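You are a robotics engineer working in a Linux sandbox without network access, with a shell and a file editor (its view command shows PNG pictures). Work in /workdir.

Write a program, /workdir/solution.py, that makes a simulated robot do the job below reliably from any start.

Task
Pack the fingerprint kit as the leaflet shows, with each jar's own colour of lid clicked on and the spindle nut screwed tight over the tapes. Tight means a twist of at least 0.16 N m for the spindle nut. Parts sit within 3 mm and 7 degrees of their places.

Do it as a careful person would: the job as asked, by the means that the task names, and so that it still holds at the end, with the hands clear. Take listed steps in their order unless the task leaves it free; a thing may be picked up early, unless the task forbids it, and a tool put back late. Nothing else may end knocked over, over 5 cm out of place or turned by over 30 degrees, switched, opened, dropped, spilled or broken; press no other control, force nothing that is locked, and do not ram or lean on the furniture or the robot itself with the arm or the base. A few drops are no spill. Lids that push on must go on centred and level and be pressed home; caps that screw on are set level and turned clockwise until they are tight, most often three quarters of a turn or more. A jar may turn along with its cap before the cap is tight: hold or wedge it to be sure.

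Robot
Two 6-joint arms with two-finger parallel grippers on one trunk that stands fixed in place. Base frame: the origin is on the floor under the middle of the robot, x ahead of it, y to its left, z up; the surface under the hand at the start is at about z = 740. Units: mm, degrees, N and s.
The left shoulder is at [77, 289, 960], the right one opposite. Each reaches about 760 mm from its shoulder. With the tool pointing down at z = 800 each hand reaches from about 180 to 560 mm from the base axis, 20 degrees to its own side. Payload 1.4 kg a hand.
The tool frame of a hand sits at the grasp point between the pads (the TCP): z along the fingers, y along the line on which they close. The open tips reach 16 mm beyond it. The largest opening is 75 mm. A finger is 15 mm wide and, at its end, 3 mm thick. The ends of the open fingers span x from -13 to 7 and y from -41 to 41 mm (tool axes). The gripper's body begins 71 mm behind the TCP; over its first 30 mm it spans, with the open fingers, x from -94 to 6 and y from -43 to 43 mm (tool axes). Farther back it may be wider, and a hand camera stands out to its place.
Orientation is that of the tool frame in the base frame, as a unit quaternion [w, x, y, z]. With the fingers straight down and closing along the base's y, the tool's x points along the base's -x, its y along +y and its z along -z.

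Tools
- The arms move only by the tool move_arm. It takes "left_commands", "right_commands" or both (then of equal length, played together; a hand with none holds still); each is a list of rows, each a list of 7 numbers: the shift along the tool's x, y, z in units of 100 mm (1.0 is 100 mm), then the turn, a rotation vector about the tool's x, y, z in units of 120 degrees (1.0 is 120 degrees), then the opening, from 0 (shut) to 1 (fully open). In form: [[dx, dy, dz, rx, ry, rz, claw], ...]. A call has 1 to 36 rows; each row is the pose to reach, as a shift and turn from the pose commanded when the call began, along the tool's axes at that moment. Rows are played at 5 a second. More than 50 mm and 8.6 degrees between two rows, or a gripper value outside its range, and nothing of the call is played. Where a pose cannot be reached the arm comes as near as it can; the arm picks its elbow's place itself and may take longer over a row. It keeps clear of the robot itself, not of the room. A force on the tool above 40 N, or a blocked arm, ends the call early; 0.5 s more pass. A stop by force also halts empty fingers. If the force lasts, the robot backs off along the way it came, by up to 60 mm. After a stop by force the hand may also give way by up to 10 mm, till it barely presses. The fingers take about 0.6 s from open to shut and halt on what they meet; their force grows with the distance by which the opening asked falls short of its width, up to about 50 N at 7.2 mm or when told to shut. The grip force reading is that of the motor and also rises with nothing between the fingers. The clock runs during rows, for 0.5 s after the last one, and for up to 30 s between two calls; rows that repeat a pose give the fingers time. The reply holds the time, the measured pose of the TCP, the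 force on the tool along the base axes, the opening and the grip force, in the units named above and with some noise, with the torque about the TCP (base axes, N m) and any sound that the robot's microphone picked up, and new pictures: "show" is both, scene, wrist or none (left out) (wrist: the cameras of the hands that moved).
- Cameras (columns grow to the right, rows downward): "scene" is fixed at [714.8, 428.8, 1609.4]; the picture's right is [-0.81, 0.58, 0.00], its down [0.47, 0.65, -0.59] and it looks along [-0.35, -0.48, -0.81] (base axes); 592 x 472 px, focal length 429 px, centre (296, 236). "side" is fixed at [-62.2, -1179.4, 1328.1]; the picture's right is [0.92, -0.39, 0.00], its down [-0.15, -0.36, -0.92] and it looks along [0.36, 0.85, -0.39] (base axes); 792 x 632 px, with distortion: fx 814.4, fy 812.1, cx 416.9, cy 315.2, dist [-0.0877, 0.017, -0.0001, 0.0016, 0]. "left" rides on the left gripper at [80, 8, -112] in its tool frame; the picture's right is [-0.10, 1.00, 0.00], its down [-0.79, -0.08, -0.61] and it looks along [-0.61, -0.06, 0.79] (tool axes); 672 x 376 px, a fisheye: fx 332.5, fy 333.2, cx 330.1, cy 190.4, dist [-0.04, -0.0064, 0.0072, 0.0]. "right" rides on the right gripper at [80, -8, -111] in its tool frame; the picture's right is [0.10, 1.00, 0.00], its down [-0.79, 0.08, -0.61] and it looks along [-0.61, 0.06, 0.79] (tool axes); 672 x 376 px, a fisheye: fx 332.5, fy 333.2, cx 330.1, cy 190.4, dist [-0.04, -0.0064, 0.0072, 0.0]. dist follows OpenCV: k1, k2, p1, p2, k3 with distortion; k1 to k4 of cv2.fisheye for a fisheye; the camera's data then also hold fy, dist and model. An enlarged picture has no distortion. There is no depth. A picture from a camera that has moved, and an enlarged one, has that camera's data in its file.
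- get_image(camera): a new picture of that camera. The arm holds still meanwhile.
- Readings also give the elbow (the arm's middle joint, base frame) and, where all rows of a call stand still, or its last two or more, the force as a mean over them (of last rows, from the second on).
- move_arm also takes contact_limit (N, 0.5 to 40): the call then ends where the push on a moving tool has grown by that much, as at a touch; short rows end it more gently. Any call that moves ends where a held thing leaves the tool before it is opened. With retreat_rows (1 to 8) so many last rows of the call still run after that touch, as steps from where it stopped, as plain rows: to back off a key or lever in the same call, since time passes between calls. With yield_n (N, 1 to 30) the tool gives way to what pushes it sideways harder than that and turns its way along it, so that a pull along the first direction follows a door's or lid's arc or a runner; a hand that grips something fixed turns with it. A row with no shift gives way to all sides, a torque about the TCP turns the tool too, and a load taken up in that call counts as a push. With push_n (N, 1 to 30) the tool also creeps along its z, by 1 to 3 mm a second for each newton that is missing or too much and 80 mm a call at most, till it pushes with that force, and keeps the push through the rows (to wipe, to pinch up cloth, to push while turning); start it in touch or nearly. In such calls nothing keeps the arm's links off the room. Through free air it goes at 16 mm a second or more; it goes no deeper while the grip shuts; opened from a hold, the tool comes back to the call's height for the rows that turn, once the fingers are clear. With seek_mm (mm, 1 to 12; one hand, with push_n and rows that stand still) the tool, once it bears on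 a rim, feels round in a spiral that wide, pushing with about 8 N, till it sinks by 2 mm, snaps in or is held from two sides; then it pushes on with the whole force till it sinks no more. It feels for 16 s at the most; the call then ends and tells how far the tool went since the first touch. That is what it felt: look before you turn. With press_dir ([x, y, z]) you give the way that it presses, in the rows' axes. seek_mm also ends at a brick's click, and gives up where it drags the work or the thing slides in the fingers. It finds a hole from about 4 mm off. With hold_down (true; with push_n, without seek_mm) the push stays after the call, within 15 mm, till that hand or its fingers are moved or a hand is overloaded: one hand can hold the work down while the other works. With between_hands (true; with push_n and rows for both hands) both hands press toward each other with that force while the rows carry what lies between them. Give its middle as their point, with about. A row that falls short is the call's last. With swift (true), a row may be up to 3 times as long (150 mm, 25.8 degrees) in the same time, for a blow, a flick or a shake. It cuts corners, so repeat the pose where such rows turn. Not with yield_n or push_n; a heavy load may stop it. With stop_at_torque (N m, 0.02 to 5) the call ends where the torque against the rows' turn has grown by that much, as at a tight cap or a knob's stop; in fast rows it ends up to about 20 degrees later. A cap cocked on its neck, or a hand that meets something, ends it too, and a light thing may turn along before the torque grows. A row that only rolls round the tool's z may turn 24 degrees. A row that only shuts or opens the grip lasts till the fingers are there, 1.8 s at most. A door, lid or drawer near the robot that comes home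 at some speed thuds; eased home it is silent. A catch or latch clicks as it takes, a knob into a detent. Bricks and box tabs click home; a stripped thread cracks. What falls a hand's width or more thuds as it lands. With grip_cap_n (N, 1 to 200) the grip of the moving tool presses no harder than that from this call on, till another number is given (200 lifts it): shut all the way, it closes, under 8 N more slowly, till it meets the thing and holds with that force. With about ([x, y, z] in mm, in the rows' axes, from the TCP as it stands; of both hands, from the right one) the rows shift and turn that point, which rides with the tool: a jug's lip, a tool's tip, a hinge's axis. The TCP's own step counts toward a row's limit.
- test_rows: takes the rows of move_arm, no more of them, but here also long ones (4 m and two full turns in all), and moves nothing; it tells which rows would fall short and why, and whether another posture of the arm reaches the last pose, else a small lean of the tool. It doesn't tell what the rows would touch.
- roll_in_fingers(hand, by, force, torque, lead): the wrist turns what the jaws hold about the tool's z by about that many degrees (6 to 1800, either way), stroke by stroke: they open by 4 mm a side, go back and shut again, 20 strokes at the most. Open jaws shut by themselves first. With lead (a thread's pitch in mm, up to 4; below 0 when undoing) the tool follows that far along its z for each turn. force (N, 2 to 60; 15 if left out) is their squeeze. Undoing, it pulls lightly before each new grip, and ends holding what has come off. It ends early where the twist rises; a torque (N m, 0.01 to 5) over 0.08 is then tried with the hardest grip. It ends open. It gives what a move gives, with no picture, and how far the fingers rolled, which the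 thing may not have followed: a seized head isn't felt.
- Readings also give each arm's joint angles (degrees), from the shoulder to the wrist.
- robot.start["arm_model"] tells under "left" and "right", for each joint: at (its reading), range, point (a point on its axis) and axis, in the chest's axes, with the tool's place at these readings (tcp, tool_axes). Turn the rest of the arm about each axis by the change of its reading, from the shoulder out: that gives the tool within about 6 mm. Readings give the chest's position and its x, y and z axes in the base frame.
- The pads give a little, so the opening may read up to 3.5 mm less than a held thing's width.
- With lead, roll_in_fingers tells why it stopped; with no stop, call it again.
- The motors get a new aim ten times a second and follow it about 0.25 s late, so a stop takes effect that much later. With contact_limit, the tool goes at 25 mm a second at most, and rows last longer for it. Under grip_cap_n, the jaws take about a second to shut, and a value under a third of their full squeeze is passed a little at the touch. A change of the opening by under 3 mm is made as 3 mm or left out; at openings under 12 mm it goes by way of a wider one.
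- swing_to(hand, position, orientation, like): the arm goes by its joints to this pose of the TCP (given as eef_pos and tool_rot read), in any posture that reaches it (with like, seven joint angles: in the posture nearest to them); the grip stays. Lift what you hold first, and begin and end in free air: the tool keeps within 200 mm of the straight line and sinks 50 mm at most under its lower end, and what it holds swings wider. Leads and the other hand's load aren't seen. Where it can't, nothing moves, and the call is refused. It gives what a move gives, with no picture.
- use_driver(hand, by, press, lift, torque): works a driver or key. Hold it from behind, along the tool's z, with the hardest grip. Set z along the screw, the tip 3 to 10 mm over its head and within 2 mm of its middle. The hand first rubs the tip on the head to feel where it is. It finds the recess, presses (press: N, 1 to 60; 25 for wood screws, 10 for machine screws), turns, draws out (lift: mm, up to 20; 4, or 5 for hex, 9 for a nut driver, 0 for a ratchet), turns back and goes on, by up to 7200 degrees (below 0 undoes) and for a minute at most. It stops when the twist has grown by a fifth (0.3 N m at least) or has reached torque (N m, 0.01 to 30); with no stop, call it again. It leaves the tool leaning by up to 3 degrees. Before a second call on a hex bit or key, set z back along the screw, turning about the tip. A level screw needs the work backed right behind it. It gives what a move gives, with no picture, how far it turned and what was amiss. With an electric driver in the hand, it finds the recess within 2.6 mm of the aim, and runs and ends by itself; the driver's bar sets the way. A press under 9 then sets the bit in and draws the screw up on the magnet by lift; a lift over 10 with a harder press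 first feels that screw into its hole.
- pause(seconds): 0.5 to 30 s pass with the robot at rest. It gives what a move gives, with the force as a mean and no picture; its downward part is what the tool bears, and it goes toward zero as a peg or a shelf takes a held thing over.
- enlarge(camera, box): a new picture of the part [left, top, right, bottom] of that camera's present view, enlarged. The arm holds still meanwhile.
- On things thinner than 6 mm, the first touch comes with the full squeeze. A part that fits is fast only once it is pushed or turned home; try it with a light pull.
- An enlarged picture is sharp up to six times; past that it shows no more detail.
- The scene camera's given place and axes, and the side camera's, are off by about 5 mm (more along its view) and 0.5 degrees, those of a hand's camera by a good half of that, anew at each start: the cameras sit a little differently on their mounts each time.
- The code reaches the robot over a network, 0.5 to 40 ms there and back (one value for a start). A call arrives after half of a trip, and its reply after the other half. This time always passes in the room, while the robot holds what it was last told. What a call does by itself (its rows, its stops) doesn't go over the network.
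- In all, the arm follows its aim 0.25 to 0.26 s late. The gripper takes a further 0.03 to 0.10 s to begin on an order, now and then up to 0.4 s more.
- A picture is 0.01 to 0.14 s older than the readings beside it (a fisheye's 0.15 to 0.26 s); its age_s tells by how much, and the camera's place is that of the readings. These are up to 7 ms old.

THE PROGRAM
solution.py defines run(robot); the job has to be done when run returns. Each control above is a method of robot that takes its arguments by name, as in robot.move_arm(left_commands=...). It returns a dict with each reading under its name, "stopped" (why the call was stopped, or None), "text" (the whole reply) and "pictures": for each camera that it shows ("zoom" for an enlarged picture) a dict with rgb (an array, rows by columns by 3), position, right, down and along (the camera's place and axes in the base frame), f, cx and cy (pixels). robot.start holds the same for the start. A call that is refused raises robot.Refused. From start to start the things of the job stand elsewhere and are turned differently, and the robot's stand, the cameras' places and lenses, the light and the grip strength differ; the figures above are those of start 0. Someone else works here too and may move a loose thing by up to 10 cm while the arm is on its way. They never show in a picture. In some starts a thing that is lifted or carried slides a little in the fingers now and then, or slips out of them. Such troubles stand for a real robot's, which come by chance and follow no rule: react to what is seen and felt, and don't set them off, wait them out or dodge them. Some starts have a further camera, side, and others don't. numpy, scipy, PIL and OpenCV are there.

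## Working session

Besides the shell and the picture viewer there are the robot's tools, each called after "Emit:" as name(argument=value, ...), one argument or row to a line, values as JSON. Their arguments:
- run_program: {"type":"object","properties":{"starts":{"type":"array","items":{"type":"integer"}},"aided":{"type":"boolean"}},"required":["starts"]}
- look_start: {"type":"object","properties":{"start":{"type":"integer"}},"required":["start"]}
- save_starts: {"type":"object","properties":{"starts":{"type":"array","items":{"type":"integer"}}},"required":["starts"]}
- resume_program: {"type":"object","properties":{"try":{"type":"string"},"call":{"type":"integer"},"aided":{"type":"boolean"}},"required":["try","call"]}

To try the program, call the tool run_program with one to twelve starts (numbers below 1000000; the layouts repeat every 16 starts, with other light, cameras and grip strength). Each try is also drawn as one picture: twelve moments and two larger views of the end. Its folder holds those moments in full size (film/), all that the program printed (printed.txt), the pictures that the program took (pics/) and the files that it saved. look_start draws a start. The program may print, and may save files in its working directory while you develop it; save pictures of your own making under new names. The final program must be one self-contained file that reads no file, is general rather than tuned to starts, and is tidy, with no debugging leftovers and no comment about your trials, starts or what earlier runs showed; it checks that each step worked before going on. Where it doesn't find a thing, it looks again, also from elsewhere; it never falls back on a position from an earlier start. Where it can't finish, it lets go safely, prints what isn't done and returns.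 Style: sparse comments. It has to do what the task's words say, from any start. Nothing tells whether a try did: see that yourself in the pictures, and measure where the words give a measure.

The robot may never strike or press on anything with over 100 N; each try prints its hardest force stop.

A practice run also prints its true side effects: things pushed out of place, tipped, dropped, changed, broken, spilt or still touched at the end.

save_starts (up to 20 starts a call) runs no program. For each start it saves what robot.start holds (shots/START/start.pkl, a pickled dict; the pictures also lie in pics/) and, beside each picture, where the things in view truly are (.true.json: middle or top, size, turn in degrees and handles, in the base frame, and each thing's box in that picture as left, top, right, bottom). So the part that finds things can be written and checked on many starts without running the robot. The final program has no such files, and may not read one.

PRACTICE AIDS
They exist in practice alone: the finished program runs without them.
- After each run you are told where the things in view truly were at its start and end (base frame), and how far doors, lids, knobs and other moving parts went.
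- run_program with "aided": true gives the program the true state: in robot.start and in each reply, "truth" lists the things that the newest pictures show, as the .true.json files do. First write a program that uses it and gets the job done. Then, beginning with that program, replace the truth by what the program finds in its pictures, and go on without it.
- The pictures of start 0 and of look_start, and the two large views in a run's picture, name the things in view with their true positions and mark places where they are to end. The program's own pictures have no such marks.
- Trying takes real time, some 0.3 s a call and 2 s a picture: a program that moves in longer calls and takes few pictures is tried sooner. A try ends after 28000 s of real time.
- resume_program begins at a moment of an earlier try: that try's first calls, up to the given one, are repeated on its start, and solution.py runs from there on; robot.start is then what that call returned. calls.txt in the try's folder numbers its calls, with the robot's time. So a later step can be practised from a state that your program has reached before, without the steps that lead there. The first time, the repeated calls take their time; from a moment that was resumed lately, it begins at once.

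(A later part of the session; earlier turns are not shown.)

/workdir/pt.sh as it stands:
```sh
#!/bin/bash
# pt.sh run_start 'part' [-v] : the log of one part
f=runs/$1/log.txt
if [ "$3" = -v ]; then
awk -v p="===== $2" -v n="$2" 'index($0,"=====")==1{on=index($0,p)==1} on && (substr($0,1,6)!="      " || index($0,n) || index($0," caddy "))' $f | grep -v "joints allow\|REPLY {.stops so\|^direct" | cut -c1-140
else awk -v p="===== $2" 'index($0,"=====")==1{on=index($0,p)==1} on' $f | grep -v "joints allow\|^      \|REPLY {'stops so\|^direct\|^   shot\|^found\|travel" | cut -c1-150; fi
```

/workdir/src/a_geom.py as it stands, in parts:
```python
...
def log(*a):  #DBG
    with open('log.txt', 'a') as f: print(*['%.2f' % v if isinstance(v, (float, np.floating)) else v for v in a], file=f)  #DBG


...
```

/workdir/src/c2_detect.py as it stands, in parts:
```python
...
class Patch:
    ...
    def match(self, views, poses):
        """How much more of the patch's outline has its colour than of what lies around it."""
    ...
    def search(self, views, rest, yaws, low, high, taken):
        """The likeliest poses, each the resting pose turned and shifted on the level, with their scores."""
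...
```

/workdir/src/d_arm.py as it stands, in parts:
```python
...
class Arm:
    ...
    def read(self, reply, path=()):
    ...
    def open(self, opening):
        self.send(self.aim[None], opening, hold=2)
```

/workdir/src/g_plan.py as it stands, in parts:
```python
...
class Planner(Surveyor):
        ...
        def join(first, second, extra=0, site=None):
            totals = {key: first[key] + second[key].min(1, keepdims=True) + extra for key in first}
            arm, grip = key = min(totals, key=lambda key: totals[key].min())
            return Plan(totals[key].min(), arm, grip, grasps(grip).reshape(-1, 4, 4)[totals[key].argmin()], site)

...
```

```bash
cd /workdir && ./pt.sh 043_start142 'ink box' -v | head -150
```

```text
===== ink box 81.71
plan ink box 1.95 right Grip(width=56, tips=44, heading=0) pitch -5.00 heading -80.36 site None q [-14.91  47.28  78.94  57.84  84.77  66.91
  travel right [ 472.27 -352.74  858.41] via 0.00 858.41 360.00 room 1.58
      right ink box ok share 0.98 n 58 of 59 sur 2.37 [ 0.2   0.82  0.62  0.15 -0.03 -0.  ]
   shot 116 t 526.90
    lower [-0.51  1.28 -0.4 ] dq [-0.13  1.35  2.52 -3.93  0.    0.  ] err [ 0.11 -0.08 -0.02  0.06  0.04  0.05]
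      right ink box ok share 0.86 n 51 of 59 sur 1.45 [ 0.41  0.01  0.21  0.03 -0.05  0.01]
   shot 117 t 528.70
    lower [-0.74  0.6   0.03] dq [-0.15  2.52  2.81 -5.5   0.    0.  ] err [-0.01  0.24 -0.4   0.24 -0.05 -0.02]
  off [ 0.68 -0.64  0.03 -0.09  0.15  0.48]
  gripped 54.90
      right ink box ok share 1.00 n 57 of 57 sur 0.67 [-0.2   0.19  0.29  0.08  0.19  0.25]
   shot 118 t 534.90
  in hand [-1.37  0.19  0.67  0.08  0.45  0.25] 54.90
  bring 1 1.17 94.21 [ 24.24  29.83 109.05  45.46  93.58 -68.49]
  travel right [ 378.38 -208.32  859.26] via 0.00 862.07 800.00 room 1.12
      right caddy ok share 0.69 n 156 of 225 sur 2.47 [ 0.73  0.16  0.5   0.07 -0.12  0.04]
      right ink box ok share 0.95 n 54 of 57 sur 1.80 [-0.08 -0.12 -0.07  0.09 -0.04 -0.08]
   shot 119 t 545.10
  align [-0.33 -1.53 44.92] 0.42 +- [0.11 0.11 0.24 0.19 0.12 0.15] force [4.2 0.4 0.4]
    lower [ 0.2   0.77 -0.11] dq [-0.11  1.02  0.99 -2.2   0.    0.  ] err [ 0.05 -0.04  0.03  0.1  -0.    0.18]
      right caddy ok share 0.74 n 150 of 204 sur 2.30 [ 0.49 -0.25 -0.34 -0.08 -0.04 -0.06]
      right ink box ok share 0.96 n 54 of 56 sur 0.57 [-0.02 -0.04 -0.06 -0.06  0.06  0.  ]
   shot 120 t 547.00
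  align [-1.17  0.57 35.06] 0.52 +- [0.1  0.1  0.22 0.17 0.11 0.13] force [-0.2  0.4  2.1]
    lower [ 0.45  1.04 -1.31] dq [-0.12  1.01  1.1  -1.96  0.    0.  ] err [-0.06 -0.07 -0.22  0.56  0.    0.04]
  entered [0.26 0.67 0.32] 17.50 force 1.10
  entered [ 0.31 -5.56  6.08] 8 force 13.60
      right caddy ok share 0.83 n 111 of 130 sur 4.10 [ 0.84 -0.72 -1.23 -0.24 -0.05 -0.14]
    DOUBT caddy right share 0.83 0.86 merit 17.82 22.46 [ 0.64 -0.5  -0.4  -0.34  0.34 -0.22]
      right ink box NO share 0.28 n 8 of 30 sur 1.24 [ 0.09  0.09  0.16  0.02 -0.14 -0.02]
   shot 121 t 553.50
  NOT SEEN in hand
  align [5.15 1.09 6.6 ] 1.47 +- [0.34 0.13 0.29 0.19 0.34 0.15] force [-1.4  3.4 17.5]
      scene caddy ok share 0.87 n 98 of 113 sur 0.37 [-0.02  0.02 -0.04  0.    0.    0.  ]
      scene ink box NO share 0.69 n 18 of 25 sur 6.58 [-0.52 -0.12 -0.43  0.06  1.6  -0.02]
   shot 122 t 553.50
      side caddy ok share 0.88 n 147 of 167 sur 0.62 [-0.    0.01  0.01  0.    0.    0.  ]
   shot 123 t 553.50
  watched [5.15 1.1  6.59] 1.47
  RIM
      right caddy ok share 0.75 n 161 of 224 sur 3.20 [-0.92 -0.04  0.78  0.07  0.08  0.16]
    DOUBT caddy right share 0.75 0.75 merit 15.53 16.57 [-0.88 -0.22  0.52  0.13 -0.06  0.27]
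      right ink box NO share 0.40 n 23 of 58 sur 4.79 [-1.88 -0.22  0.15 -0.    1.42  0.1 ]
    DOUBT ink box right share 0.40 0.71 merit -7.31 16.81 [ 7.52 -4.49  0.92 -2.11 -4.05  1.35]
   shot 124 t 556.20
  align [ 8.43 -5.59 45.43] 4.57 +- [0.15 0.2  0.36 0.26 0.18 0.26] force [ 1.   0.5 -3.3]
    lower [0.59 0.06 0.75] dq [-0.86 -1.19  3.39 -5.78 -2.87  0.  ] err [0.11 0.01 0.16 0.05 0.11 0.01]
      right caddy ok share 0.73 n 154 of 217 sur 1.37 [-0.38 -0.36 -0.   -0.05  0.05  0.01]
      right ink box ok share 0.44 n 34 of 78 sur 0.79 [-0.16 -0.12 -0.01 -0.14  0.08  0.05]
    DOUBT ink box right share 0.44 0.65 merit 5.48 10.47 [ 6.2  -2.61  0.7  -2.28 -5.86  0.93]
   shot 125 t 558.50
  align [ 6.56 -1.67 36.51] 6.20 +- [0.15 0.19 0.28 0.22 0.17 0.26] force [ 4.3  2.7 -1.5]
    lower [-3.4  -4.88  4.34] dq [-2.21 -2.24  5.24 -6.89 -4.88 -1.03] err [-0.14  0.46  0.3  -1.6  -1.14 -0.14]
    lower [-2.06 -0.77  4.33] dq [ 0.01  0.93  0.77 -1.78  0.    0.  ] err [-0.01  0.45  0.24 -1.01  0.01 -0.01]
    lower [-2.44 -0.71  3.31] dq [-0.12  0.69  1.   -1.96  0.    0.  ] err [ 0.07  0.19  0.38 -1.1   0.01  0.11]
    lower [-4.09 -2.46  2.2 ] dq [-0.    0.95  0.66 -1.79  0.    0.  ] err [-0.01  0.11  0.13 -1.09 -0.28 -0.03]
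FAILURE ink box the hand does not get to its place
      scene caddy ok share 0.78 n 111 of 143 sur 0.13 [ 0.  0.  0. -0. -0.  0.]
   shot 126 t 576.20
  bring 1 1.55 -88.36 [  8.9   27.1  111.41  48.36  92.85  98.91]
  travel right [ 375.88 -210.99  859.  ] via 0.00 884.00 280.00 room 1.12
      right caddy ok share 0.74 n 118 of 158 sur 3.42 [-0.54 -1.2   0.69 -0.19  0.16 -0.07]
    DOUBT caddy right share 0.74 0.75 merit 15.38 17.26 [-0.79 -1.29  1.43 -0.21  0.27 -0.12]
      right ink box ok share 0.53 n 41 of 77 sur 4.35 [-1.18 -0.07  0.45 -0.07  0.89  0.13]
    DOUBT ink box right share 0.53 0.60 merit 1.14 8.10 [-1.92  0.71 -1.08 -0.48  0.19  0.4 ]
   shot 127 t 587.50
  align [ 4.27  1.02 47.17] 1.14 +- [0.17 0.24 0.34 0.3  0.2  0.27] force [-5.3 -1.8 -0.6]
    lower [-0.04  0.12 -0.95] dq [ 0.14  1.84  0.57 -1.68 -0.89  0.  ] err [ 0.05 -0.09 -0.2   0.28  0.1  -0.03]
      right caddy ok share 0.74 n 114 of 152 sur 3.36 [ 0.65  0.32 -0.05  0.01 -0.05 -0.15]
    DOUBT caddy right share 0.74 0.77 merit 15.47 18.37 [ 0.61  0.81 -0.14 -0.04 -0.14 -0.41]
      right ink box NO share 0.32 n 24 of 75 sur 1.08 [-0.14 -0.23 -0.12 -0.28  0.01  0.1 ]
    DOUBT ink box right share 0.32 0.62 merit -0.59 5.09 [ 6.31  1.57  0.08  0.21 -6.58 -0.48]
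   shot 128 t 589.60
  align [-7.13 -1.7  34.39] 6.74 +- [0.21 0.18 0.37 0.27 0.26 0.29] force [-0.9 -0.1  1.6]
    lower [-2.4   3.74  0.23] dq [ 3.29  1.56 -0.71  0.17  6.4   3.52] err [-0.05 -0.21  0.28 -0.56  0.89  0.35]
    lower [-2.11 -0.66  0.06] dq [-0.06  0.59  0.77 -1.79  0.    0.  ] err [-0.11 -0.06 -0.15 -0.14 -0.19 -0.09]
    lower [-0.46 -0.17  0.33] dq [ 0.01  0.85  0.51 -1.45  0.    0.  ] err [ 0.04 -0.07 -0.05  0.07  0.01 -0.07]
  entered [ 0.22 10.51  3.92] 17.50 force 9.20
      right caddy ok share 0.78 n 112 of 140 sur 6.77 [ 3.02  0.44 -0.88 -0.08 -0.33 -0.35]
    DOUBT caddy right share 0.78 0.78 merit 0.69 18.55 [ 3.1   0.61 -0.8  -0.14 -0.23 -0.4 ]
      right ink box ok share 0.57 n 21 of 38 sur 1.32 [-0.13 -0.02 -0.33 -0.14 -0.24 -0.01]
   shot 129 t 600.60
  align [-13.43   1.24  18.01] 3.06 +- [0.31 0.18 0.22 0.2  0.34 0.24] force [-1.3  2.7 12. ]
  RIM
      right caddy ok share 0.71 n 101 of 139 sur 4.92 [-1.48 -1.76 -0.03 -0.25  0.2   0.13]
    DOUBT caddy right share 0.71 0.76 merit 7.68 17.88 [-1.89 -2.3   0.66 -0.29  0.18  0.2 ]
      right ink box ok share 0.57 n 40 of 69 sur 2.53 [-1.   -0.06  0.11 -0.02  0.91 -0.03]
    DOUBT ink box right share 0.57 0.71 merit 9.50 12.15 [-0.59  2.58  0.85  3.19  0.75 -1.59]
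   shot 130 t 602.80
  align [ 1.7  -2.47 45.23] 3.43 +- [0.19 0.2  0.34 0.29 0.25 0.33] force [ 0.9  0.8 -2.5]
    lower [-0.68 -0.08  0.52] dq [ 0.13 -2.04  5.37 -7.09  0.   -2.19] err [-0.17  0.14 -0.12  0.26  0.04 -0.1 ]
      right caddy ok share 0.71 n 104 of 137 sur 3.03 [-1.04  0.03  0.51  0.04  0.13  0.06]
    DOUBT caddy right share 0.71 0.76 merit 16.06 18.43 [-1.38  0.47  0.65  0.06  0.11 -0.2 ]
      right ink box NO share 0.39 n 24 of 62 sur 1.92 [-0.55  0.15 -0.01  0.12  0.43  0.06]
    DOUBT ink box right share 0.39 0.63 merit 1.52 12.28 [-6.    0.34  1.92  0.96  7.48 -0.94]
   shot 131 t 605.00
  align [ 7.4  -0.96 37.32] 8.15 +- [0.22 0.27 0.5  0.37 0.26 0.3 ] force [ 5.1  0.4 -1.3]
    lower [-0.22  1.65  0.04] dq [-4.15 -0.03  4.06 -6.52 -7.77 -4.9 ] err [-0.04  0.   -0.19  0.31 -0.06 -0.14]
    lower [-0.17 -0.45  1.14] dq [ 0.08  1.05  0.54 -1.8   0.    0.  ] err [-0.07 -0.1   0.17 -0.2   0.    0.04]
  entered [-1.08  4.66  3.67] 17.50 force 6.90
      right caddy ok share 0.83 n 125 of 149 sur 5.10 [ 2.23  0.31 -0.63 -0.07 -0.24 -0.28]
    DOUBT caddy right share 0.83 0.82 merit 12.79 20.50 [ 2.25  0.34 -0.45 -0.16 -0.19 -0.29]
      right ink box NO share 0.44 n 24 of 56 sur 3.49 [ 0.22  0.01 -0.2  -0.1   0.41  0.07]
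   shot 132 t 613.10
  NOT SEEN in hand
  align [-7.16 -0.47 17.76] 1.55 +- [0.38 0.28 0.53 0.37 0.4  0.31] force [-1.4 -0.7  8.8]
      scene caddy NO share 0.71 n 22 of 31 sur 1.19 [-0.03  0.04 -0.05 -0.01  0.    0.01]
   shot 133 t 613.10
      side caddy ok share 0.89 n 242 of 271 sur 0.30 [-0.01  0.    0.02 -0.    0.   -0.  ]
      side ink box NO share 0.50 n 12 of 25 sur 2.50 [ 0.16 -0.07 -0.35 -0.07  0.2   0.05]
   shot 134 t 613.10
  watched [-7.12 -0.45 17.76] 1.57
  RIM
      right caddy ok share 0.76 n 131 of 161 sur 5.21 [-1.81 -0.44  0.98 -0.04  0.31  0.06]
    DOUBT caddy right share 0.76 0.77 merit 9.62 19.48 [-1.96 -0.38  1.12 -0.05  0.26 -0.02]
      right ink box NO share 0.34 n 25 of 71 sur 2.65 [ 0.14  0.06 -0.22 -0.02  0.51 -0.01]
    DOUBT ink box right share 0.34 0.69 merit -2.46 9.26 [-4.82  1.08 -2.05  0.45  3.68 -0.55]
   shot 135 t 615.60
  align [ 6.74 -2.6  43.23] 4.31 +- [0.2  0.21 0.55 0.38 0.24 0.27] force [ 1.1 -0.2 -3.1]
    lower [-2.23  0.22  0.17] dq [-1.62  1.09  1.35 -3.38 -4.21 -1.66] err [-0.05  0.27 -0.55  0.27 -0.24 -0.17]
      right caddy ok share 0.73 n 130 of 179 sur 2.93 [-1.01 -0.49  0.66 -0.06  0.16  0.01]
    DOUBT caddy right share 0.73 0.77 merit 16.13 18.11 [-1.15 -0.41  0.92 -0.13  0.13 -0.09]
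      right ink box NO share 0.31 n 19 of 61 sur 0.22 [-0.01  0.01 -0.02 -0.02  0.03  0.03]
    DOUBT ink box right share 0.31 0.59 merit -0.45 8.22 [ 5.53 -3.87 -1.16 -1.5  -6.49  1.  ]
   shot 136 t 618.00
  align [-5.78  3.57 33.54] 6.24 +- [0.27 0.19 0.58 0.26 0.31 0.27] force [-2.2 -0.5  1.6]
    lower [-0.56 -1.34 -1.03] dq [ 3.28  1.94 -1.66  1.95  5.84  4.3 ] err [-0.06 -0.2   0.01 -0.13 -0.13 -0.03]
  entered [-0.93  0.07 -0.72] 17.50 force 2.90
  entered [ 0.45 -4.42 -0.26] 8 force 1.00
      right caddy ok share 0.77 n 131 of 168 sur 2.01 [-0.61 -0.69  0.49 -0.09  0.11  0.01]
      right ink box NO share 0.24 n 12 of 51 sur 2.26 [-0.7   0.63 -2.47  0.42 -0.49 -0.33]
   shot 137 t 628.20
  seated False True [ 3.6   1.47 -0.76] 1.12 caddy [407.35 -63.23 773.93]
  colour -0.10 share 0.24 51
FAILURE ink box it did not stay in its place
  travel right [ 205.98 -408.83 1053.56] via 0.00 923.19 800.00 room 2.16
      scene caddy ok share 0.83 n 286 of 344 sur 0.03 [-0.  0. -0.  0. -0.  0.]
   shot 138 t 637.60
      scene caddy ok share 0.83 n 286 of 344 sur 0.03 [-0.  0. -0.  0. -0.  0.]
   shot 139 t 637.60
      side caddy ok share 0.84 n 455 of 542 sur 0.13 [-0.  0.  0. -0. -0. -0.]
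   shot 140 t 637.60
      scene caddy ok share 0.92 n 315 of 344 sur 0.15 [-0.    0.   -0.01  0.    0.   -0.  ]
   shot 141 t 637.60
      scene caddy ok share 0.92 n 316 of 344 sur 0.11 [-0.    0.   -0.01  0.    0.   -0.  ]
   shot 142 t 637.60
      side caddy ok share 0.90 n 333 of 372 sur 0.32 [-0.01  0.    0.   -0.   -0.   -0.  ]
   shot 143 t 637.60
      side caddy ok share 0.89 n 465 of 523 sur 0.24 [ 0. -0.  0. -0.  0.  0.]
```

```bash
cd /workdir && cat mm.py; python3 mm.py 043 2 142:120 142:121 142:124 142:125
```

```text
import cv2,numpy as np,sys
# mm.py run cols start:shot ... : montage over several starts
run,cols=sys.argv[1],int(sys.argv[2]);ims=[]
for a in sys.argv[3:]:
    r,n=a.split(':');im=cv2.imread('runs/%s_start%s/s%03d.jpg'%(run,r,int(n)))
    if im is None: continue
    if im.shape[1]==1008: im=im[:470,180:830]
    else: im=cv2.resize(im,None,fx=470/im.shape[0],fy=470/im.shape[0],interpolation=cv2.INTER_AREA);im=np.pad(im,((0,0),(0,max(0,650-im.shape[1])),(0,0)))[:470,:650]
    im=im.copy();cv2.putText(im,a,(5,20),0,0.7,(0,255,255),2);ims.append(im)
while len(ims)%cols: ims.append(0*ims[0])
cv2.imwrite('v/m.png',np.vstack([np.hstack(ims[i:i+cols]) for i in range(0,len(ims),cols)]))
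```

View /workdir/v/m.png

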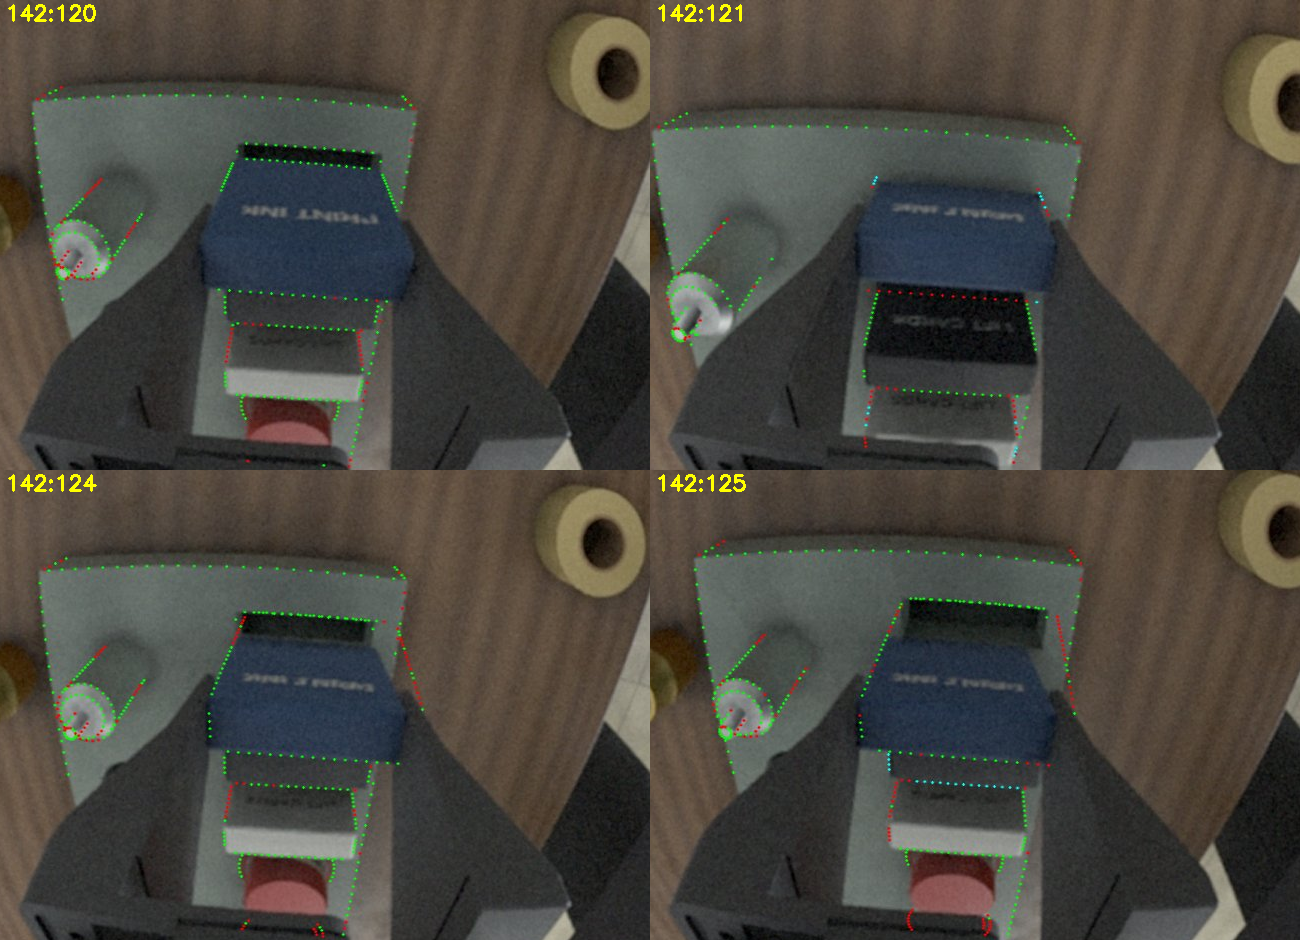

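```bash
cd /workdir && grep -l "held thing left" runs/*/log.txt; cat > t33.py <<'E'
import re,glob,sys,numpy as np
for f in sorted(glob.glob('runs/04[013]_start*/log.txt')):
    part=None;L=open(f).read().split('\n')
    for i,l in enumerate(L):
        if l.startswith('====='): part=' '.join(l.split()[1:-1])
        if l.startswith('plan '): pl=re.search(r'(left|right).*pitch (\S+)',l).groups()
        m=re.match(r'  entered \[(.*)\] (\S+) force (\S+)',l)
        if m:
            v=np.array(m[1].split(),float);h=float(m[2]);F=float(m[3])
            if np.linalg.norm(v/[2,2,1])<2.3 and F<6: continue
            nxt=[x for x in L[i+1:i+40] if re.match(r'  (align|watched|RIM|seated|entered|press|first)',x)]
            al=[x for x in nxt[:2] if x.startswith(('  align','  watched'))]
            res=[x.split()[0] for x in nxt if not x.startswith(('  align','  watched'))][:1]
            prev=[x for x in L[:i] if x.startswith('  align')][-1]
            if 'nut' in part: continue
            print(f[5:17],part.ljust(12),pl[0][0],pl[1].ljust(6),'h',h,v,'F',F,'->',al[-1].split('+-')[0].strip()[:38] if al else '',res,'| lean',prev.split(']')[1].split()[0])
E
python3 t33.py
```

```text
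runs/030_start0/log.txt
runs/043_start142/log.txtTraceback (most recent call last):
  File "/workdir/t33.py", line 9, in <module>
    v=np.array(m[1].split(),float);h=float(m[2]);F=float(m[3])
                                                   ~~~~~^^^^^^
ValueError: could not convert string to float: '[-0.4'
```

```bash
cd /workdir && sed -i "s#runs/04\[013\]_start#runs/04[13]_start#" t33.py && python3 t33.py; grep -B3 -A3 "held thing left" runs/030_start0/log.txt | cut -c1-200
```

```text
041_start128 white lid    l 5.00   h 5.5 [0.98 0.58 6.18] F 12.5 -> align [ 1.2   0.09 10.31] 0.08 ['RIM'] | lean 0.59
041_start128 white lid    l 5.00   h 5.5 [0.13 0.86 5.49] F 10.8 -> align [ 0.21 -0.38  9.8 ] 1.22 ['RIM'] | lean 0.28
041_start128 white lid    l 5.00   h 5.5 [ 0.04 -0.39  5.94] F 11.3 -> align [ 1.53  0.86 10.21] 0.28 ['RIM'] | lean 0.34
041_start128 black cards  r 10.00  h 17.5 [-1.87 -1.61  3.74] F 12.3 -> align [-1.3  -2.18 20.82] 0.22 ['RIM'] | lean 0.62
041_start128 ink box      r 20.00  h 17.5 [-1.4  -1.61  3.9 ] F 9.5 -> align [-1.36 -2.01 20.32] 0.26 ['RIM'] | lean 0.10
041_start128 ink box      r 20.00  h 17.5 [ 0.92 -0.4   3.29] F 7.5 -> align [ 1.25 -0.21 20.16] 0.17 ['RIM'] | lean 0.37
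041_start129 white cards  r 30.00  h 17.5 [-1.3   4.21  3.19] F 5.0 -> watched [ 0.73 -4.62 18.14] 1.25 ['RIM'] | lean 0.16
041_start129 torch        r -15.00 h 17.5 [ 1.65 -4.82  6.18] F 8.0 -> align [-1.16  2.82 21.8 ] 0.89 ['RIM'] | lean 0.60
041_start129 outer brush  l 47.50  h 17.5 [ 8.67 -3.82  6.63] F 2.1 -> watched [-8.29  4.6  20.63] 1.70 ['RIM'] | lean 0.41
041_start129 wand         l 30.00  h 17.5 [ 0.09 -0.32 -2.69] F -3.0 -> align [ 0.28 -0.05 10.71] 0.26 ['entered'] | lean 0.27
041_start129 wand         l 30.00  h 8.0 [-0.79  0.41 -0.18] F 7.5 -> watched [ 0.65 -0.18  0.16] 0.42 ['seated'] | lean 0.26
041_start130 black lid    l 38.75  h 5.5 [ 5.6  -5.89  6.85] F 8.5 -> align [ 6.57  6.26 10.49] 1.13 ['RIM'] | lean 0.06
041_start130 wand         l 36.25  h 17.5 [-1.17  0.42 -3.46] F 1.1 -> align [-0.4  -0.6  11.53] 0.31 ['entered'] | lean 0.45
041_start132 ink box      r 41.25  h 17.5 [-0.42  3.39  4.49] F 3.1 -> watched [ 3.91 -1.14 20.56] 1.25 ['RIM'] | lean 0.57
041_start132 ink box      r 41.25  h 17.5 [-2.65  2.61  4.49] F 4.0 -> watched [ 2.24  1.13 20.21] 1.32 ['RIM'] | lean 0.56
041_start133 white lid    r 32.50  h 5.5 [1.33 0.42 5.21] F 10.0 -> align [ 0.26 -1.42  9.69] 0.34 ['RIM'] | lean 0.52
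041_start133 red lid      l 38.75  h 5.5 [-0.19 -1.61  4.21] F 7.5 -> align [-0.98 -1.08  9.24] 0.24 ['RIM'] | lean 0.12
041_start133 white cards  l 35.00  h 17.5 [1.72 0.31 2.69] F 3.9 -> align [ 0.73 -2.01 18.52] 0.24 ['RIM'] | lean 0.38
041_start133 white cards  l 35.00  h 17.5 [1.39 1.17 2.29] F 3.2 -> align [ 0.27 -1.08 17.8 ] 0.29 ['RIM'] | lean 0.41
041_start133 white cards  l 35.00  h 17.5 [ 0.91 -0.57  2.61] F 4.4 -> align [ 0.3  -1.67 17.31] 1.13 ['entered'] | lean 0.74
041_start133 white cards  l 35.00  h 8.0 [12.47 -0.41  7.44] F 1.5 -> watched [  0.62 -15.04   8.7 ] 2.91 ['RIM'] | lean 1.13
041_start133 white cards  l 35.00  h 17.5 [2.16 0.11 2.33] F 2.4 -> align [ 1.27 -2.38 16.96] 0.70 ['entered'] | lean 0.72
041_start133 white cards  l 35.00  h 8.0 [11.58 -1.92 10.74] F 1.8 -> align [  1.18 -12.66  12.31] 3.44 ['RIM'] | lean 0.70
041_start133 torch        r 25.00  h 17.5 [5.72 3.42 4.49] F 4.4 -> watched [ 3.06 -6.68 20.27] 1.36 ['RIM'] | lean 0.38
041_start133 outer brush  l 47.50  h 17.5 [ 6.19 -6.15  5.78] F 3.3 -> watched [-6.98 -7.24 21.55] 1.89 ['RIM'] | lean 0.10
041_start133 outer brush  l 47.50  h 17.5 [ 6.57 -7.21  6.67] F 4.4 -> watched [-7.06 -7.07 21.61] 1.65 ['RIM'] | lean 0.33
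041_start134 black lid    l -25.00 h 5.5 [-3.49 -3.71  9.51] F 17.0 -> align [ 2.32 -3.44 13.69] 2.65 ['RIM'] | lean 3.80
041_start134 black lid    l -25.00 h 5.5 [-3.   -2.11  3.06] F -1.0 -> align [ 1.73 -3.15  5.45] 0.97 ['press'] | lean 0.33
041_start134 inner brush  l -0.00  h 17.5 [-6.16  4.33  3.45] F 8.5 -> watched [-6.35 -5.9  19.44] 1.12 ['RIM'] | lean 0.41
041_start135 black lid    r -5.00  h 5.5 [ 0.55 -0.4   6.11] F 13.3 -> align [-0.7   0.13 10.21] 0.24 ['RIM'] | lean 0.52
041_start135 white lid    l 30.00  h 5.5 [ 1.4  -0.37  5.09] F 11.4 -> align [-1.19 -0.64  9.19] 1.54 ['RIM'] | lean 0.42
041_start135 white cards  r -0.00  h 17.5 [ 0.62 -0.45  5.31] F 11.7 -> align [-2.33 -0.75 20.57] 0.51 ['RIM'] | lean 0.52
041_start135 ink box      r 20.00  h 17.5 [-2.16 -1.07  3.78] F 9.7 -> align [-0.55  2.46 20.24] 0.30 ['RIM'] | lean 0.20
041_start135 ink box      r 20.00  h 17.5 [-0.95  0.62  4.2 ] F 10.2 -> align [ 1.11  0.78 20.16] 0.14 ['RIM'] | lean 0.49
041_start135 ink box      r 20.00  h 17.5 [-0.2   3.24  4.07] F 7.7 -> watched [ 4.26 -1.67 19.29] 0.63 ['RIM'] | lean 0.51
041_start135 ink box      r 20.00  h 17.5 [-2.53  1.04  4.44] F 8.8 -> watched [ 3.02  2.31 20.15] 0.94 ['RIM'] | lean 0.18
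041_start135 ink box      r 20.00  h 17.5 [-0.73  2.43  4.14] F 5.7 -> watched [ 3.16  1.14 20.07] 0.94 ['RIM'] | lean 0.29
041_start135 ink box      r 20.00  h 17.5 [-0.44  1.73  5.6 ] F 6.3 -> watched [ 0.24  0.66 20.41] 0.39 ['RIM'] | lean 0.70
041_start135 ink box      r 20.00  h 17.5 [-1.81  1.41  3.81] F 5.0 -> watched [-0.25  0.27 18.2 ] 0.33 ['RIM'] | lean 0.44
041_start135 ink box      r 20.00  h 17.5 [-1.35  1.43  3.3 ] F 5.1 -> watched [ 3.15 -2.07 17.95] 0.52 ['RIM'] | lean 0.33
041_start135 torch        r 35.00  h 17.5 [10.7   6.93  5.9 ] F 7.7 -> watched [  5.53 -12.99  20.72] 2.55 ['RIM'] | lean 1.01
043_start136 ink box      r 5.00   h 17.5 [-0.46 -2.52  4.23] F 8.6 -> align [-0.75  1.15 20.59] 0.12 ['RIM'] | lean 0.57
043_start136 outer brush  l 31.25  h 17.5 [  7.99 -13.94   5.83] F 2.1 -> watched [-17.53  -2.72  21.26] 3.01 ['RIM'] | lean 0.33
043_start136 outer brush  l 31.25  h 17.5 [ 4.42 -7.23  5.98] F 2.4 -> watched [-8.35 -1.48 19.98] 1.57 ['RIM'] | lean 0.57
043_start136 outer brush  l 31.25  h 17.5 [ 3.7  -7.4   6.78] F 2.7 -> watched [-7.84 -2.29 20.78] 1.70 ['RIM'] | lean 0.39
043_start136 outer brush  l 31.25  h 17.5 [ 3.92 -7.7   6.75] F 1.9 -> watched [-7.01 -0.93 20.75] 1.59 ['RIM'] | lean 0.17
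043_start136 outer brush  l 31.25  h 17.5 [ 3.16 -6.76  7.02] F 2.9 -> watched [-5.81  1.44 21.25] 1.16 ['RIM'] | lean 0.46
043_start138 ink box      r 10.00  h 17.5 [ 0.49 -0.65 -2.98] F 1.3 -> align [-0.48  0.29 12.24] 0.31 ['entered'] | lean 0.45
043_start138 torch        l 15.00  h 17.5 [ 7.02 -5.41  3.73] F 7.3 -> align [-6.61  7.2  19.61] 1.91 ['RIM'] | lean 0.37
043_start138 torch        l 15.00  h 17.5 [ 8.66 -6.4   4.55] F 4.3 -> watched [-8.87  8.1  19.67] 2.15 ['RIM'] | lean 0.66
043_start139 white lid    l 5.00   h 5.5 [ 1.73 -1.68  6.35] F 13.2 -> align [-1.76 -1.66 10.52] 0.49 ['RIM'] | lean 0.57
043_start139 white cards  r 25.00  h 17.5 [-3.09 -1.3   4.06] F 11.1 -> align [-0.9   2.57 21.68] 0.69 ['RIM'] | lean 0.17
043_start139 white cards  r 25.00  h 17.5 [-2.63  1.37  3.48] F 8.6 -> align [ 1.69  2.25 21.  ] 1.09 ['RIM'] | lean 0.56
043_start139 black cards  r 31.25  h 8.0 [-0.47  4.79  2.26] F -4.6 -> watched [6.48 1.07 2.45] 1.39 ['RIM'] | lean 0.38
043_start141 white cards  r 20.00  h 17.5 [-1.75 -0.06  4.27] F 11.4 -> align [ 0.9  -1.68 21.47] 0.41 ['RIM'] | lean 0.32
043_start141 white cards  r 20.00  h 17.5 [-2.13 -0.59  5.08] F 12.4 -> align [ 1.47 -2.35 21.59] 0.34 ['RIM'] | lean 0.39
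043_start141 white cards  r 20.00  h 17.5 [-1.4   0.15 -2.91] F -3.4 -> align [-0.33 -0.37 10.88] 0.49 ['entered'] | lean 0.71
043_start141 white cards  r 20.00  h 8.0 [-2.33 -1.26 -0.42] F 8.4 -> watched [-0.43 -0.4  -0.22] 0.27 ['seated'] | lean 0.49
043_start141 ink box      r 10.00  h 17.5 [-1.82 -1.48  4.21] F 11.4 -> align [ 0.89 -0.77 20.47] 0.36 ['RIM'] | lean 0.35
043_start142 ink box      r -5.00  h 8.0 [ 0.31 -5.56  6.08] F 13.6 -> watched [5.15 1.1  6.59] 1.47 ['RIM'] | lean 0.52
043_start142 ink box      r -5.00  h 17.5 [ 0.22 10.51  3.92] F 9.2 -> align [-13.43   1.24  18.01] 3.06 ['RIM'] | lean 6.74
043_start142 ink box      r -5.00  h 17.5 [-1.08  4.66  3.67] F 6.9 -> watched [-7.12 -0.45 17.76] 1.57 ['RIM'] | lean 8.15
043_start143 red jar      l 40.00  h 8.0 [-0.02  0.3   2.18] F 8.9 -> align [ 0.11 -0.01  3.09] 0.34 ['seated'] | lean 0.77
043_start143 red lid      r -5.00  h 5.5 [-0.1  -0.28  6.21] F 15.0 -> align [ 0.17 -1.2  10.69] 0.65 ['RIM'] | lean 0.09
043_start143 outer brush  l -0.00  h 17.5 [-0.58  0.41 -3.3 ] F 0.4 -> align [-0.32  0.29 10.36] 0.24 ['entered'] | lean 0.46
turn 26 head 28.46 F [6.6 3.1 2.6] T [0.21 0.13 0.55] w 29.00 lag [ 0.24  0.43 -0.8   1.85  1.74  3.3 ] 
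turn 28 head 26.49 F [-3.8 -3.5  0.8] T [ 0.18 -0.03  0.61] w 28.60 lag [ 0.28  0.49 -1.    2.19  1.77  3.36] 
turn 30 head 24.17 F [-5.3 -8.  -0.7] T [0.34 0.04 0.6 ] w 28.30 lag [ 0.21  0.16 -0.27  1.59  1.5   3.06] 
    REPLY {'stopped': 'stopped in row 3 (right hand): the held thing left the tool; the commanded pose is now the measured one', 'stopped in row 3 (right hand)': 'the held thing left the tool; the com
turn 32 head 19.89 F [ 0.6 -1.8 -2. ] T [ 0.1  -0.06  0.06] w 0.00 lag [ 0.16  0.47 -0.67  3.14 -0.79 -0.63] 
      right caddy NO share 1.00 n 57 shown 0.09 sur 1.87 [-1.16 -0.21 -0.56 -0.06  0.18 -0.1 ]
      right lower tape ok share 0.81 n 22 shown 0.16 sur 1.66 [ 0.64 -1.   -0.85 -0.13 -0.09 -0.02]
```

```bash
cd /workdir && ./pt.sh 043_start136 'outer brush' -v | grep -v "caddy" | head -120
```

```text
===== outer brush 98.22
plan outer brush 4.88 left Grip(width=24, tips=112, heading=None) pitch 31.25 heading -0.63 site None q [ -3.74   4.1  127.28  12.01  86.85 
  travel right [ 203.82 -406.4  1047.9 ] via 0.00 888.60 800.00 room 1.14
  travel left [431.04 312.34 926.48] via 0.00 926.48 800.00 room 1.95
      left outer brush ok share 0.69 n 87 of 127 sur 1.04 [ 0.2  -0.07 -0.08 -0.04  0.06 -0.05]
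   shot 144 t 956.10
    lower [ 0.54 -0.79  0.37] dq [ 0.29  1.03  4.24 -5.81  0.    0.  ] err [-0.04 -0.16  0.26 -0.25  0.07 -0.02]
      left outer brush ok share 0.75 n 105 of 140 sur 1.47 [-0.63  0.15  0.04  0.02  0.12  0.02]
   shot 145 t 958.10
    lower [-1.12 -0.73 -1.19] dq [-0.25  2.86  5.1  -8.13  0.    0.  ] err [ 0.2  -0.15  0.02 -0.26  0.29  0.11]
  off [ 1.5  -0.67  0.44  0.35  0.35  0.04]
  gripped 22.80
      left outer brush ok share 0.85 n 126 of 153 sur 1.38 [-0.73 -1.85 -0.04 -0.96  0.28  0.  ]
   shot 146 t 964.40
  in hand [-1.37  0.17  2.03 -0.63  0.38  0.26] 22.80
  bring 1 2.44 -62.80 [62.26 43.54 69.31 29.64 87.86  3.9 ]
  travel left [ 329.54 -185.14  926.54] via 0.00 977.21 800.00 room 1.14
      left outer brush ok share 0.76 n 111 of 148 sur 1.00 [-0.08 -0.1  -0.02 -0.04  0.    0.  ]
   shot 147 t 972.20
  align [ 4.2   0.42 46.01] 0.37 +- [0.25 0.51 0.37 0.26 0.1  0.71] force [ 3.9 -6.6  0.8]
      scene outer brush ok share 0.73 n 98 of 134 sur 1.36 [ 0.1  -0.13  0.21 -0.09 -0.13  0.06]
   shot 148 t 972.20
   shot 149 t 972.20
  watched [ 4.46  0.49 46.32] 0.49
    lower [-0.64  0.91  2.09] dq [-0.    0.55  1.8  -2.82  0.    0.  ] err [ 0.03 -0.09  0.42 -0.66 -0.02 -0.26]
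      left outer brush ok share 0.76 n 112 of 147 sur 0.08 [-0.01 -0.    0.01  0.    0.   -0.  ]
   shot 150 t 974.60
  align [ 0.7   0.4  37.37] 0.33 +- [0.18 0.43 0.24 0.22 0.08 0.71] force [-2.3  5.   0.3]
      scene outer brush NO share 0.66 n 88 of 133 sur 2.55 [ 0.23 -0.51 -0.13 -0.16 -0.02 -0.08]
   shot 151 t 974.60
   shot 152 t 974.60
  watched [ 0.72  0.39 37.38] 0.33
    lower [-0.37  0.55 -2.81] dq [-0.04  0.24  2.46 -2.79  0.    0.  ] err [ 0.01  0.14 -0.75  0.63  0.03 -0.04]
  entered [  7.99 -13.94   5.83] 17.50 force 2.10
      left outer brush NO share 0.28 n 39 of 140 sur 1.18 [ 0.11 -0.18 -0.2  -0.06 -0.03 -0.  ]
   shot 153 t 979.00
  NOT SEEN in hand
  align [-17.53  -2.72  21.27] 3.01 +- [0.31 0.75 0.33 0.36 0.13 0.72] force [ 2.2 -3.8  5. ]
      scene outer brush NO share 0.19 n 22 of 118 sur 1.00 [ 0.16 -0.3  -0.05 -0.06 -0.   -0.03]
   shot 154 t 979.00
   shot 155 t 979.00
  watched [-17.53  -2.72  21.26] 3.01
  RIM
      left outer brush NO share 0.28 n 41 of 147 sur 2.95 [ 0.64 -0.87 -0.38 -0.3  -0.17 -0.  ]
    DOUBT outer brush left share 0.28 0.72 merit -6.40 13.18 [  7.74 -19.28   1.88  -8.61  -3.48  -0.05]
   shot 156 t 981.60
  align [20.24  2.65 48.28] 9.15 +- [0.48 0.91 0.61 0.41 0.15 1.44] force [-0.2 -0.1 -1.5]
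      scene outer brush ok share 0.75 n 101 of 133 sur 2.79 [ 0.7  -0.91 -1.35 -0.08 -0.02 -0.05]
   shot 157 t 981.60
   shot 158 t 981.60
  watched [21.48  3.18 47.12] 9.21
    lower [-1.35  2.33 -0.58] dq [  0.31  -7.88  19.7  -21.09   0.78   0.  ] err [-0.02 -0.03  0.14 -0.56 -0.05 -0.04]
      left outer brush ok share 0.62 n 80 of 130 sur 0.52 [-0.06  0.05 -0.02 -0.05  0.02  0.01]
   shot 159 t 984.90
  align [ 2.59  0.37 34.4 ] 0.57 +- [0.62 0.89 0.76 0.3  0.12 1.44] force [ 5.6 -7.9  0.2]
      scene outer brush ok share 0.80 n 99 of 123 sur 1.08 [-0.41 -0.15 -0.4   0.03  0.02  0.04]
   shot 160 t 984.90
   shot 161 t 984.90
  watched [ 2.66 -0.07 34.  ] 0.54
    lower [0.37 0.41 2.07] dq [ 0.04  0.43  1.69 -2.65  0.    0.  ] err [-0.07 -0.07  0.35 -0.51 -0.25 -0.04]
  entered [ 4.42 -7.23  5.98] 17.50 force 2.40
      left outer brush NO share 0.30 n 38 of 130 sur 1.65 [ 0.12 -0.   -0.28 -0.02 -0.03 -0.  ]
   shot 162 t 989.50
  NOT SEEN in hand
  align [-8.34 -1.47 19.98] 1.57 +- [0.45 0.91 0.58 0.34 0.13 1.44] force [-0.4  0.5  4.3]
      scene outer brush NO share 0.42 n 45 of 110 sur 4.07 [ 1.45 -0.84  0.56 -0.58 -0.32 -0.1 ]
   shot 163 t 989.50
   shot 164 t 989.50
  watched [-8.35 -1.48 19.98] 1.57
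  RIM
      left outer brush NO share 0.38 n 49 of 130 sur 4.26 [ 1.05 -0.95 -0.3  -0.44 -0.35 -0.04]
    DOUBT outer brush left share 0.38 0.63 merit -5.93 10.39 [  4.24 -10.73   0.52  -4.95  -1.87   0.  ]
   shot 165 t 992.10
  align [11.18  1.95 44.46] 5.15 +- [0.53 1.02 0.69 0.44 0.16 1.9 ] force [ 0.6 -1.  -4.6]
      scene outer brush ok share 0.82 n 101 of 123 sur 1.06 [ 0.1  -0.55 -0.62 -0.14  0.02 -0.02]
   shot 166 t 992.10
   shot 167 t 992.10
  watched [11.79  1.94 43.89] 5.27
    lower [-1.31  0.72 -1.25] dq [ -0.23  -2.99   9.75 -12.07   0.     0.  ] err [-0.02 -0.29  0.33 -0.41 -0.2   0.05]
      left outer brush ok share 0.65 n 80 of 123 sur 0.86 [ 0.09  0.18 -0.04  0.07 -0.04  0.01]
   shot 168 t 995.10
  align [ 1.4  -0.49 33.71] 0.39 +- [0.52 0.86 0.7  0.29 0.11 1.9 ] force [ 3.3 -7.6  0. ]
      scene outer brush ok share 0.70 n 83 of 123 sur 2.43 [ 0.9   0.48  0.12  0.15 -0.   -0.11]
   shot 169 t 995.10
   shot 170 t 995.10
  watched [ 1.12  0.48 33.83] 0.25
    lower [-1.21  0.46  0.8 ] dq [-0.19  0.55  1.41 -2.21  0.    0.  ] err [-0.05  0.08 -0.19 -0.09 -0.04  0.01]
  entered [ 3.7  -7.4   6.78] 17.50 force 2.70
      left outer brush NO share 0.39 n 48 of 123 sur 3.11 [ 0.57 -0.47 -0.14 -0.25 -0.21 -0.23]
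   shot 171 t 999.60
  NOT SEEN in hand
  align [-7.84 -2.29 20.78] 1.70 +- [0.45 0.91 0.59 0.34 0.13 1.9 ] force [0.5 1.8 5.5]
      scene outer brush NO share 0.38 n 40 of 108 sur 1.18 [-0.21  0.16  0.44 -0.07 -0.03  0.01]
   shot 172 t 999.60
   shot 173 t 999.60
  watched [-7.84 -2.29 20.78] 1.70
  RIM
      left outer brush NO share 0.42 n 52 of 123 sur 2.82 [ 0.77 -0.84 -0.13 -0.44 -0.3  -0.16]
    DOUBT outer brush left share 0.42 0.73 merit 1.15 14.17 [  4.02 -10.43   0.65  -4.53  -1.82   0.01]
   shot 174 t 1002.10
  align [10.66  0.9  46.21] 4.80 +- [0.53 0.97 0.71 0.4  0.16 1.94] force [ 0.5 -1.2 -3.2]
      scene outer brush NO share 0.67 n 84 of 123 sur 3.62 [-1.42 -0.64 -0.59 -0.22  0.05  0.09]
   shot 175 t 1002.10
   shot 176 t 1002.10
  watched [10.67  0.89 46.2 ] 4.80
    lower [ 0.81  2.62 -0.54] dq [  0.17  -1.99   8.82 -11.65   0.    -0.61] err [ 0.01  0.19 -0.36  0.14 -0.21 -0.08]
      left outer brush ok share 0.76 n 91 of 119 sur 0.52 [ 0.04  0.1  -0.    0.02 -0.01  0.01]
   shot 177 t 1005.10
  align [ 3.64 -1.75 34.45] 0.17 +- [0.62 0.91 0.77 0.33 0.14 1.94] force [ 4.7 -6.2 -1.1]
      scene outer brush ok share 0.81 n 96 of 119 sur 1.52 [-0.69 -0.3  -0.22 -0.07  0.    0.08]
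   shot 178 t 1005.10
   shot 179 t 1005.10
  watched [ 3.8  -2.49 34.24] 0.24
    lower [1.2  1.44 1.55] dq [ 0.31  0.97  0.93 -2.13  0.    0.  ] err [ 0.12  0.12 -0.08 -0.19  0.01  0.18]
    lower [-0.53  0.98  0.87] dq [ 0.04  0.56  0.72 -1.2   0.    0.  ] err [ 0.04 -0.17  0.46 -0.65  0.02 -0.02]
  entered [ 3.92 -7.7   6.75] 17.50 force 1.90
      left outer brush NO share 0.46 n 51 of 119 sur 3.89 [ 0.71 -0.64  0.23 -0.26 -0.23  0.02]
   shot 180 t 1013.10
  NOT SEEN in hand
  align [-7.   -0.93 20.75] 1.59 +- [0.5  0.94 0.67 0.35 0.13 1.94] force [0.3 0.9 4.3]
```

```bash
cd /workdir && cat > mz.py <<'E'
import cv2,numpy as np,sys
# mz.py run cols x0,y0,x1,y1,scale start:shot ...
run,cols=sys.argv[1],int(sys.argv[2]);x0,y0,x1,y1,k=map(float,sys.argv[3].split(','));ims=[]
for a in sys.argv[4:]:
    r,n=a.split(':');im=cv2.imread('runs/%s_start%s/s%03d.jpg'%(run,r,int(n)))
    if im is None: continue
    im=cv2.resize(im[int(y0):int(y1),int(x0):int(x1)],None,fx=k,fy=k,interpolation=cv2.INTER_CUBIC);cv2.putText(im,a,(5,20),0,0.7,(0,255,255),2);ims.append(im)
while len(ims)%cols: ims.append(0*ims[0])
cv2.imwrite('v/m.png',np.vstack([np.hstack(ims[i:i+cols]) for i in range(0,len(ims),cols)]))
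E
python3 mz.py 043 4 420,60,580,330,2 136:150 136:153 136:159 136:162 136:168 136:171 136:177 136:180
```

```text
(no output)
```

View /workdir/v/m.png

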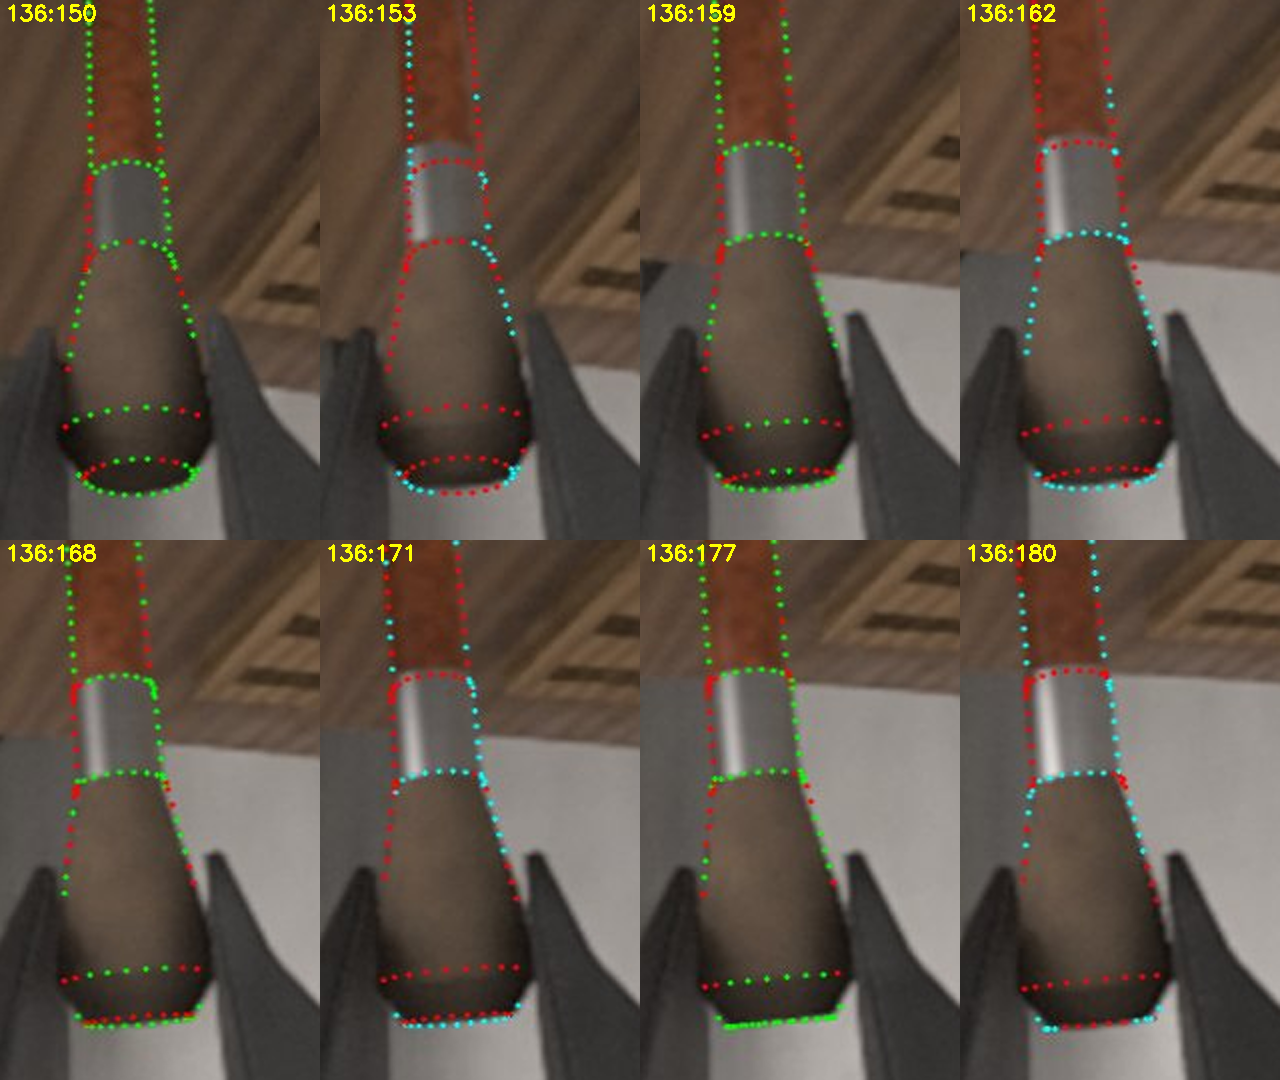

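```bash
cd /workdir && python3 mm.py 043 2 136:150 136:153 136:151 136:154
```

```text
(no output)
```

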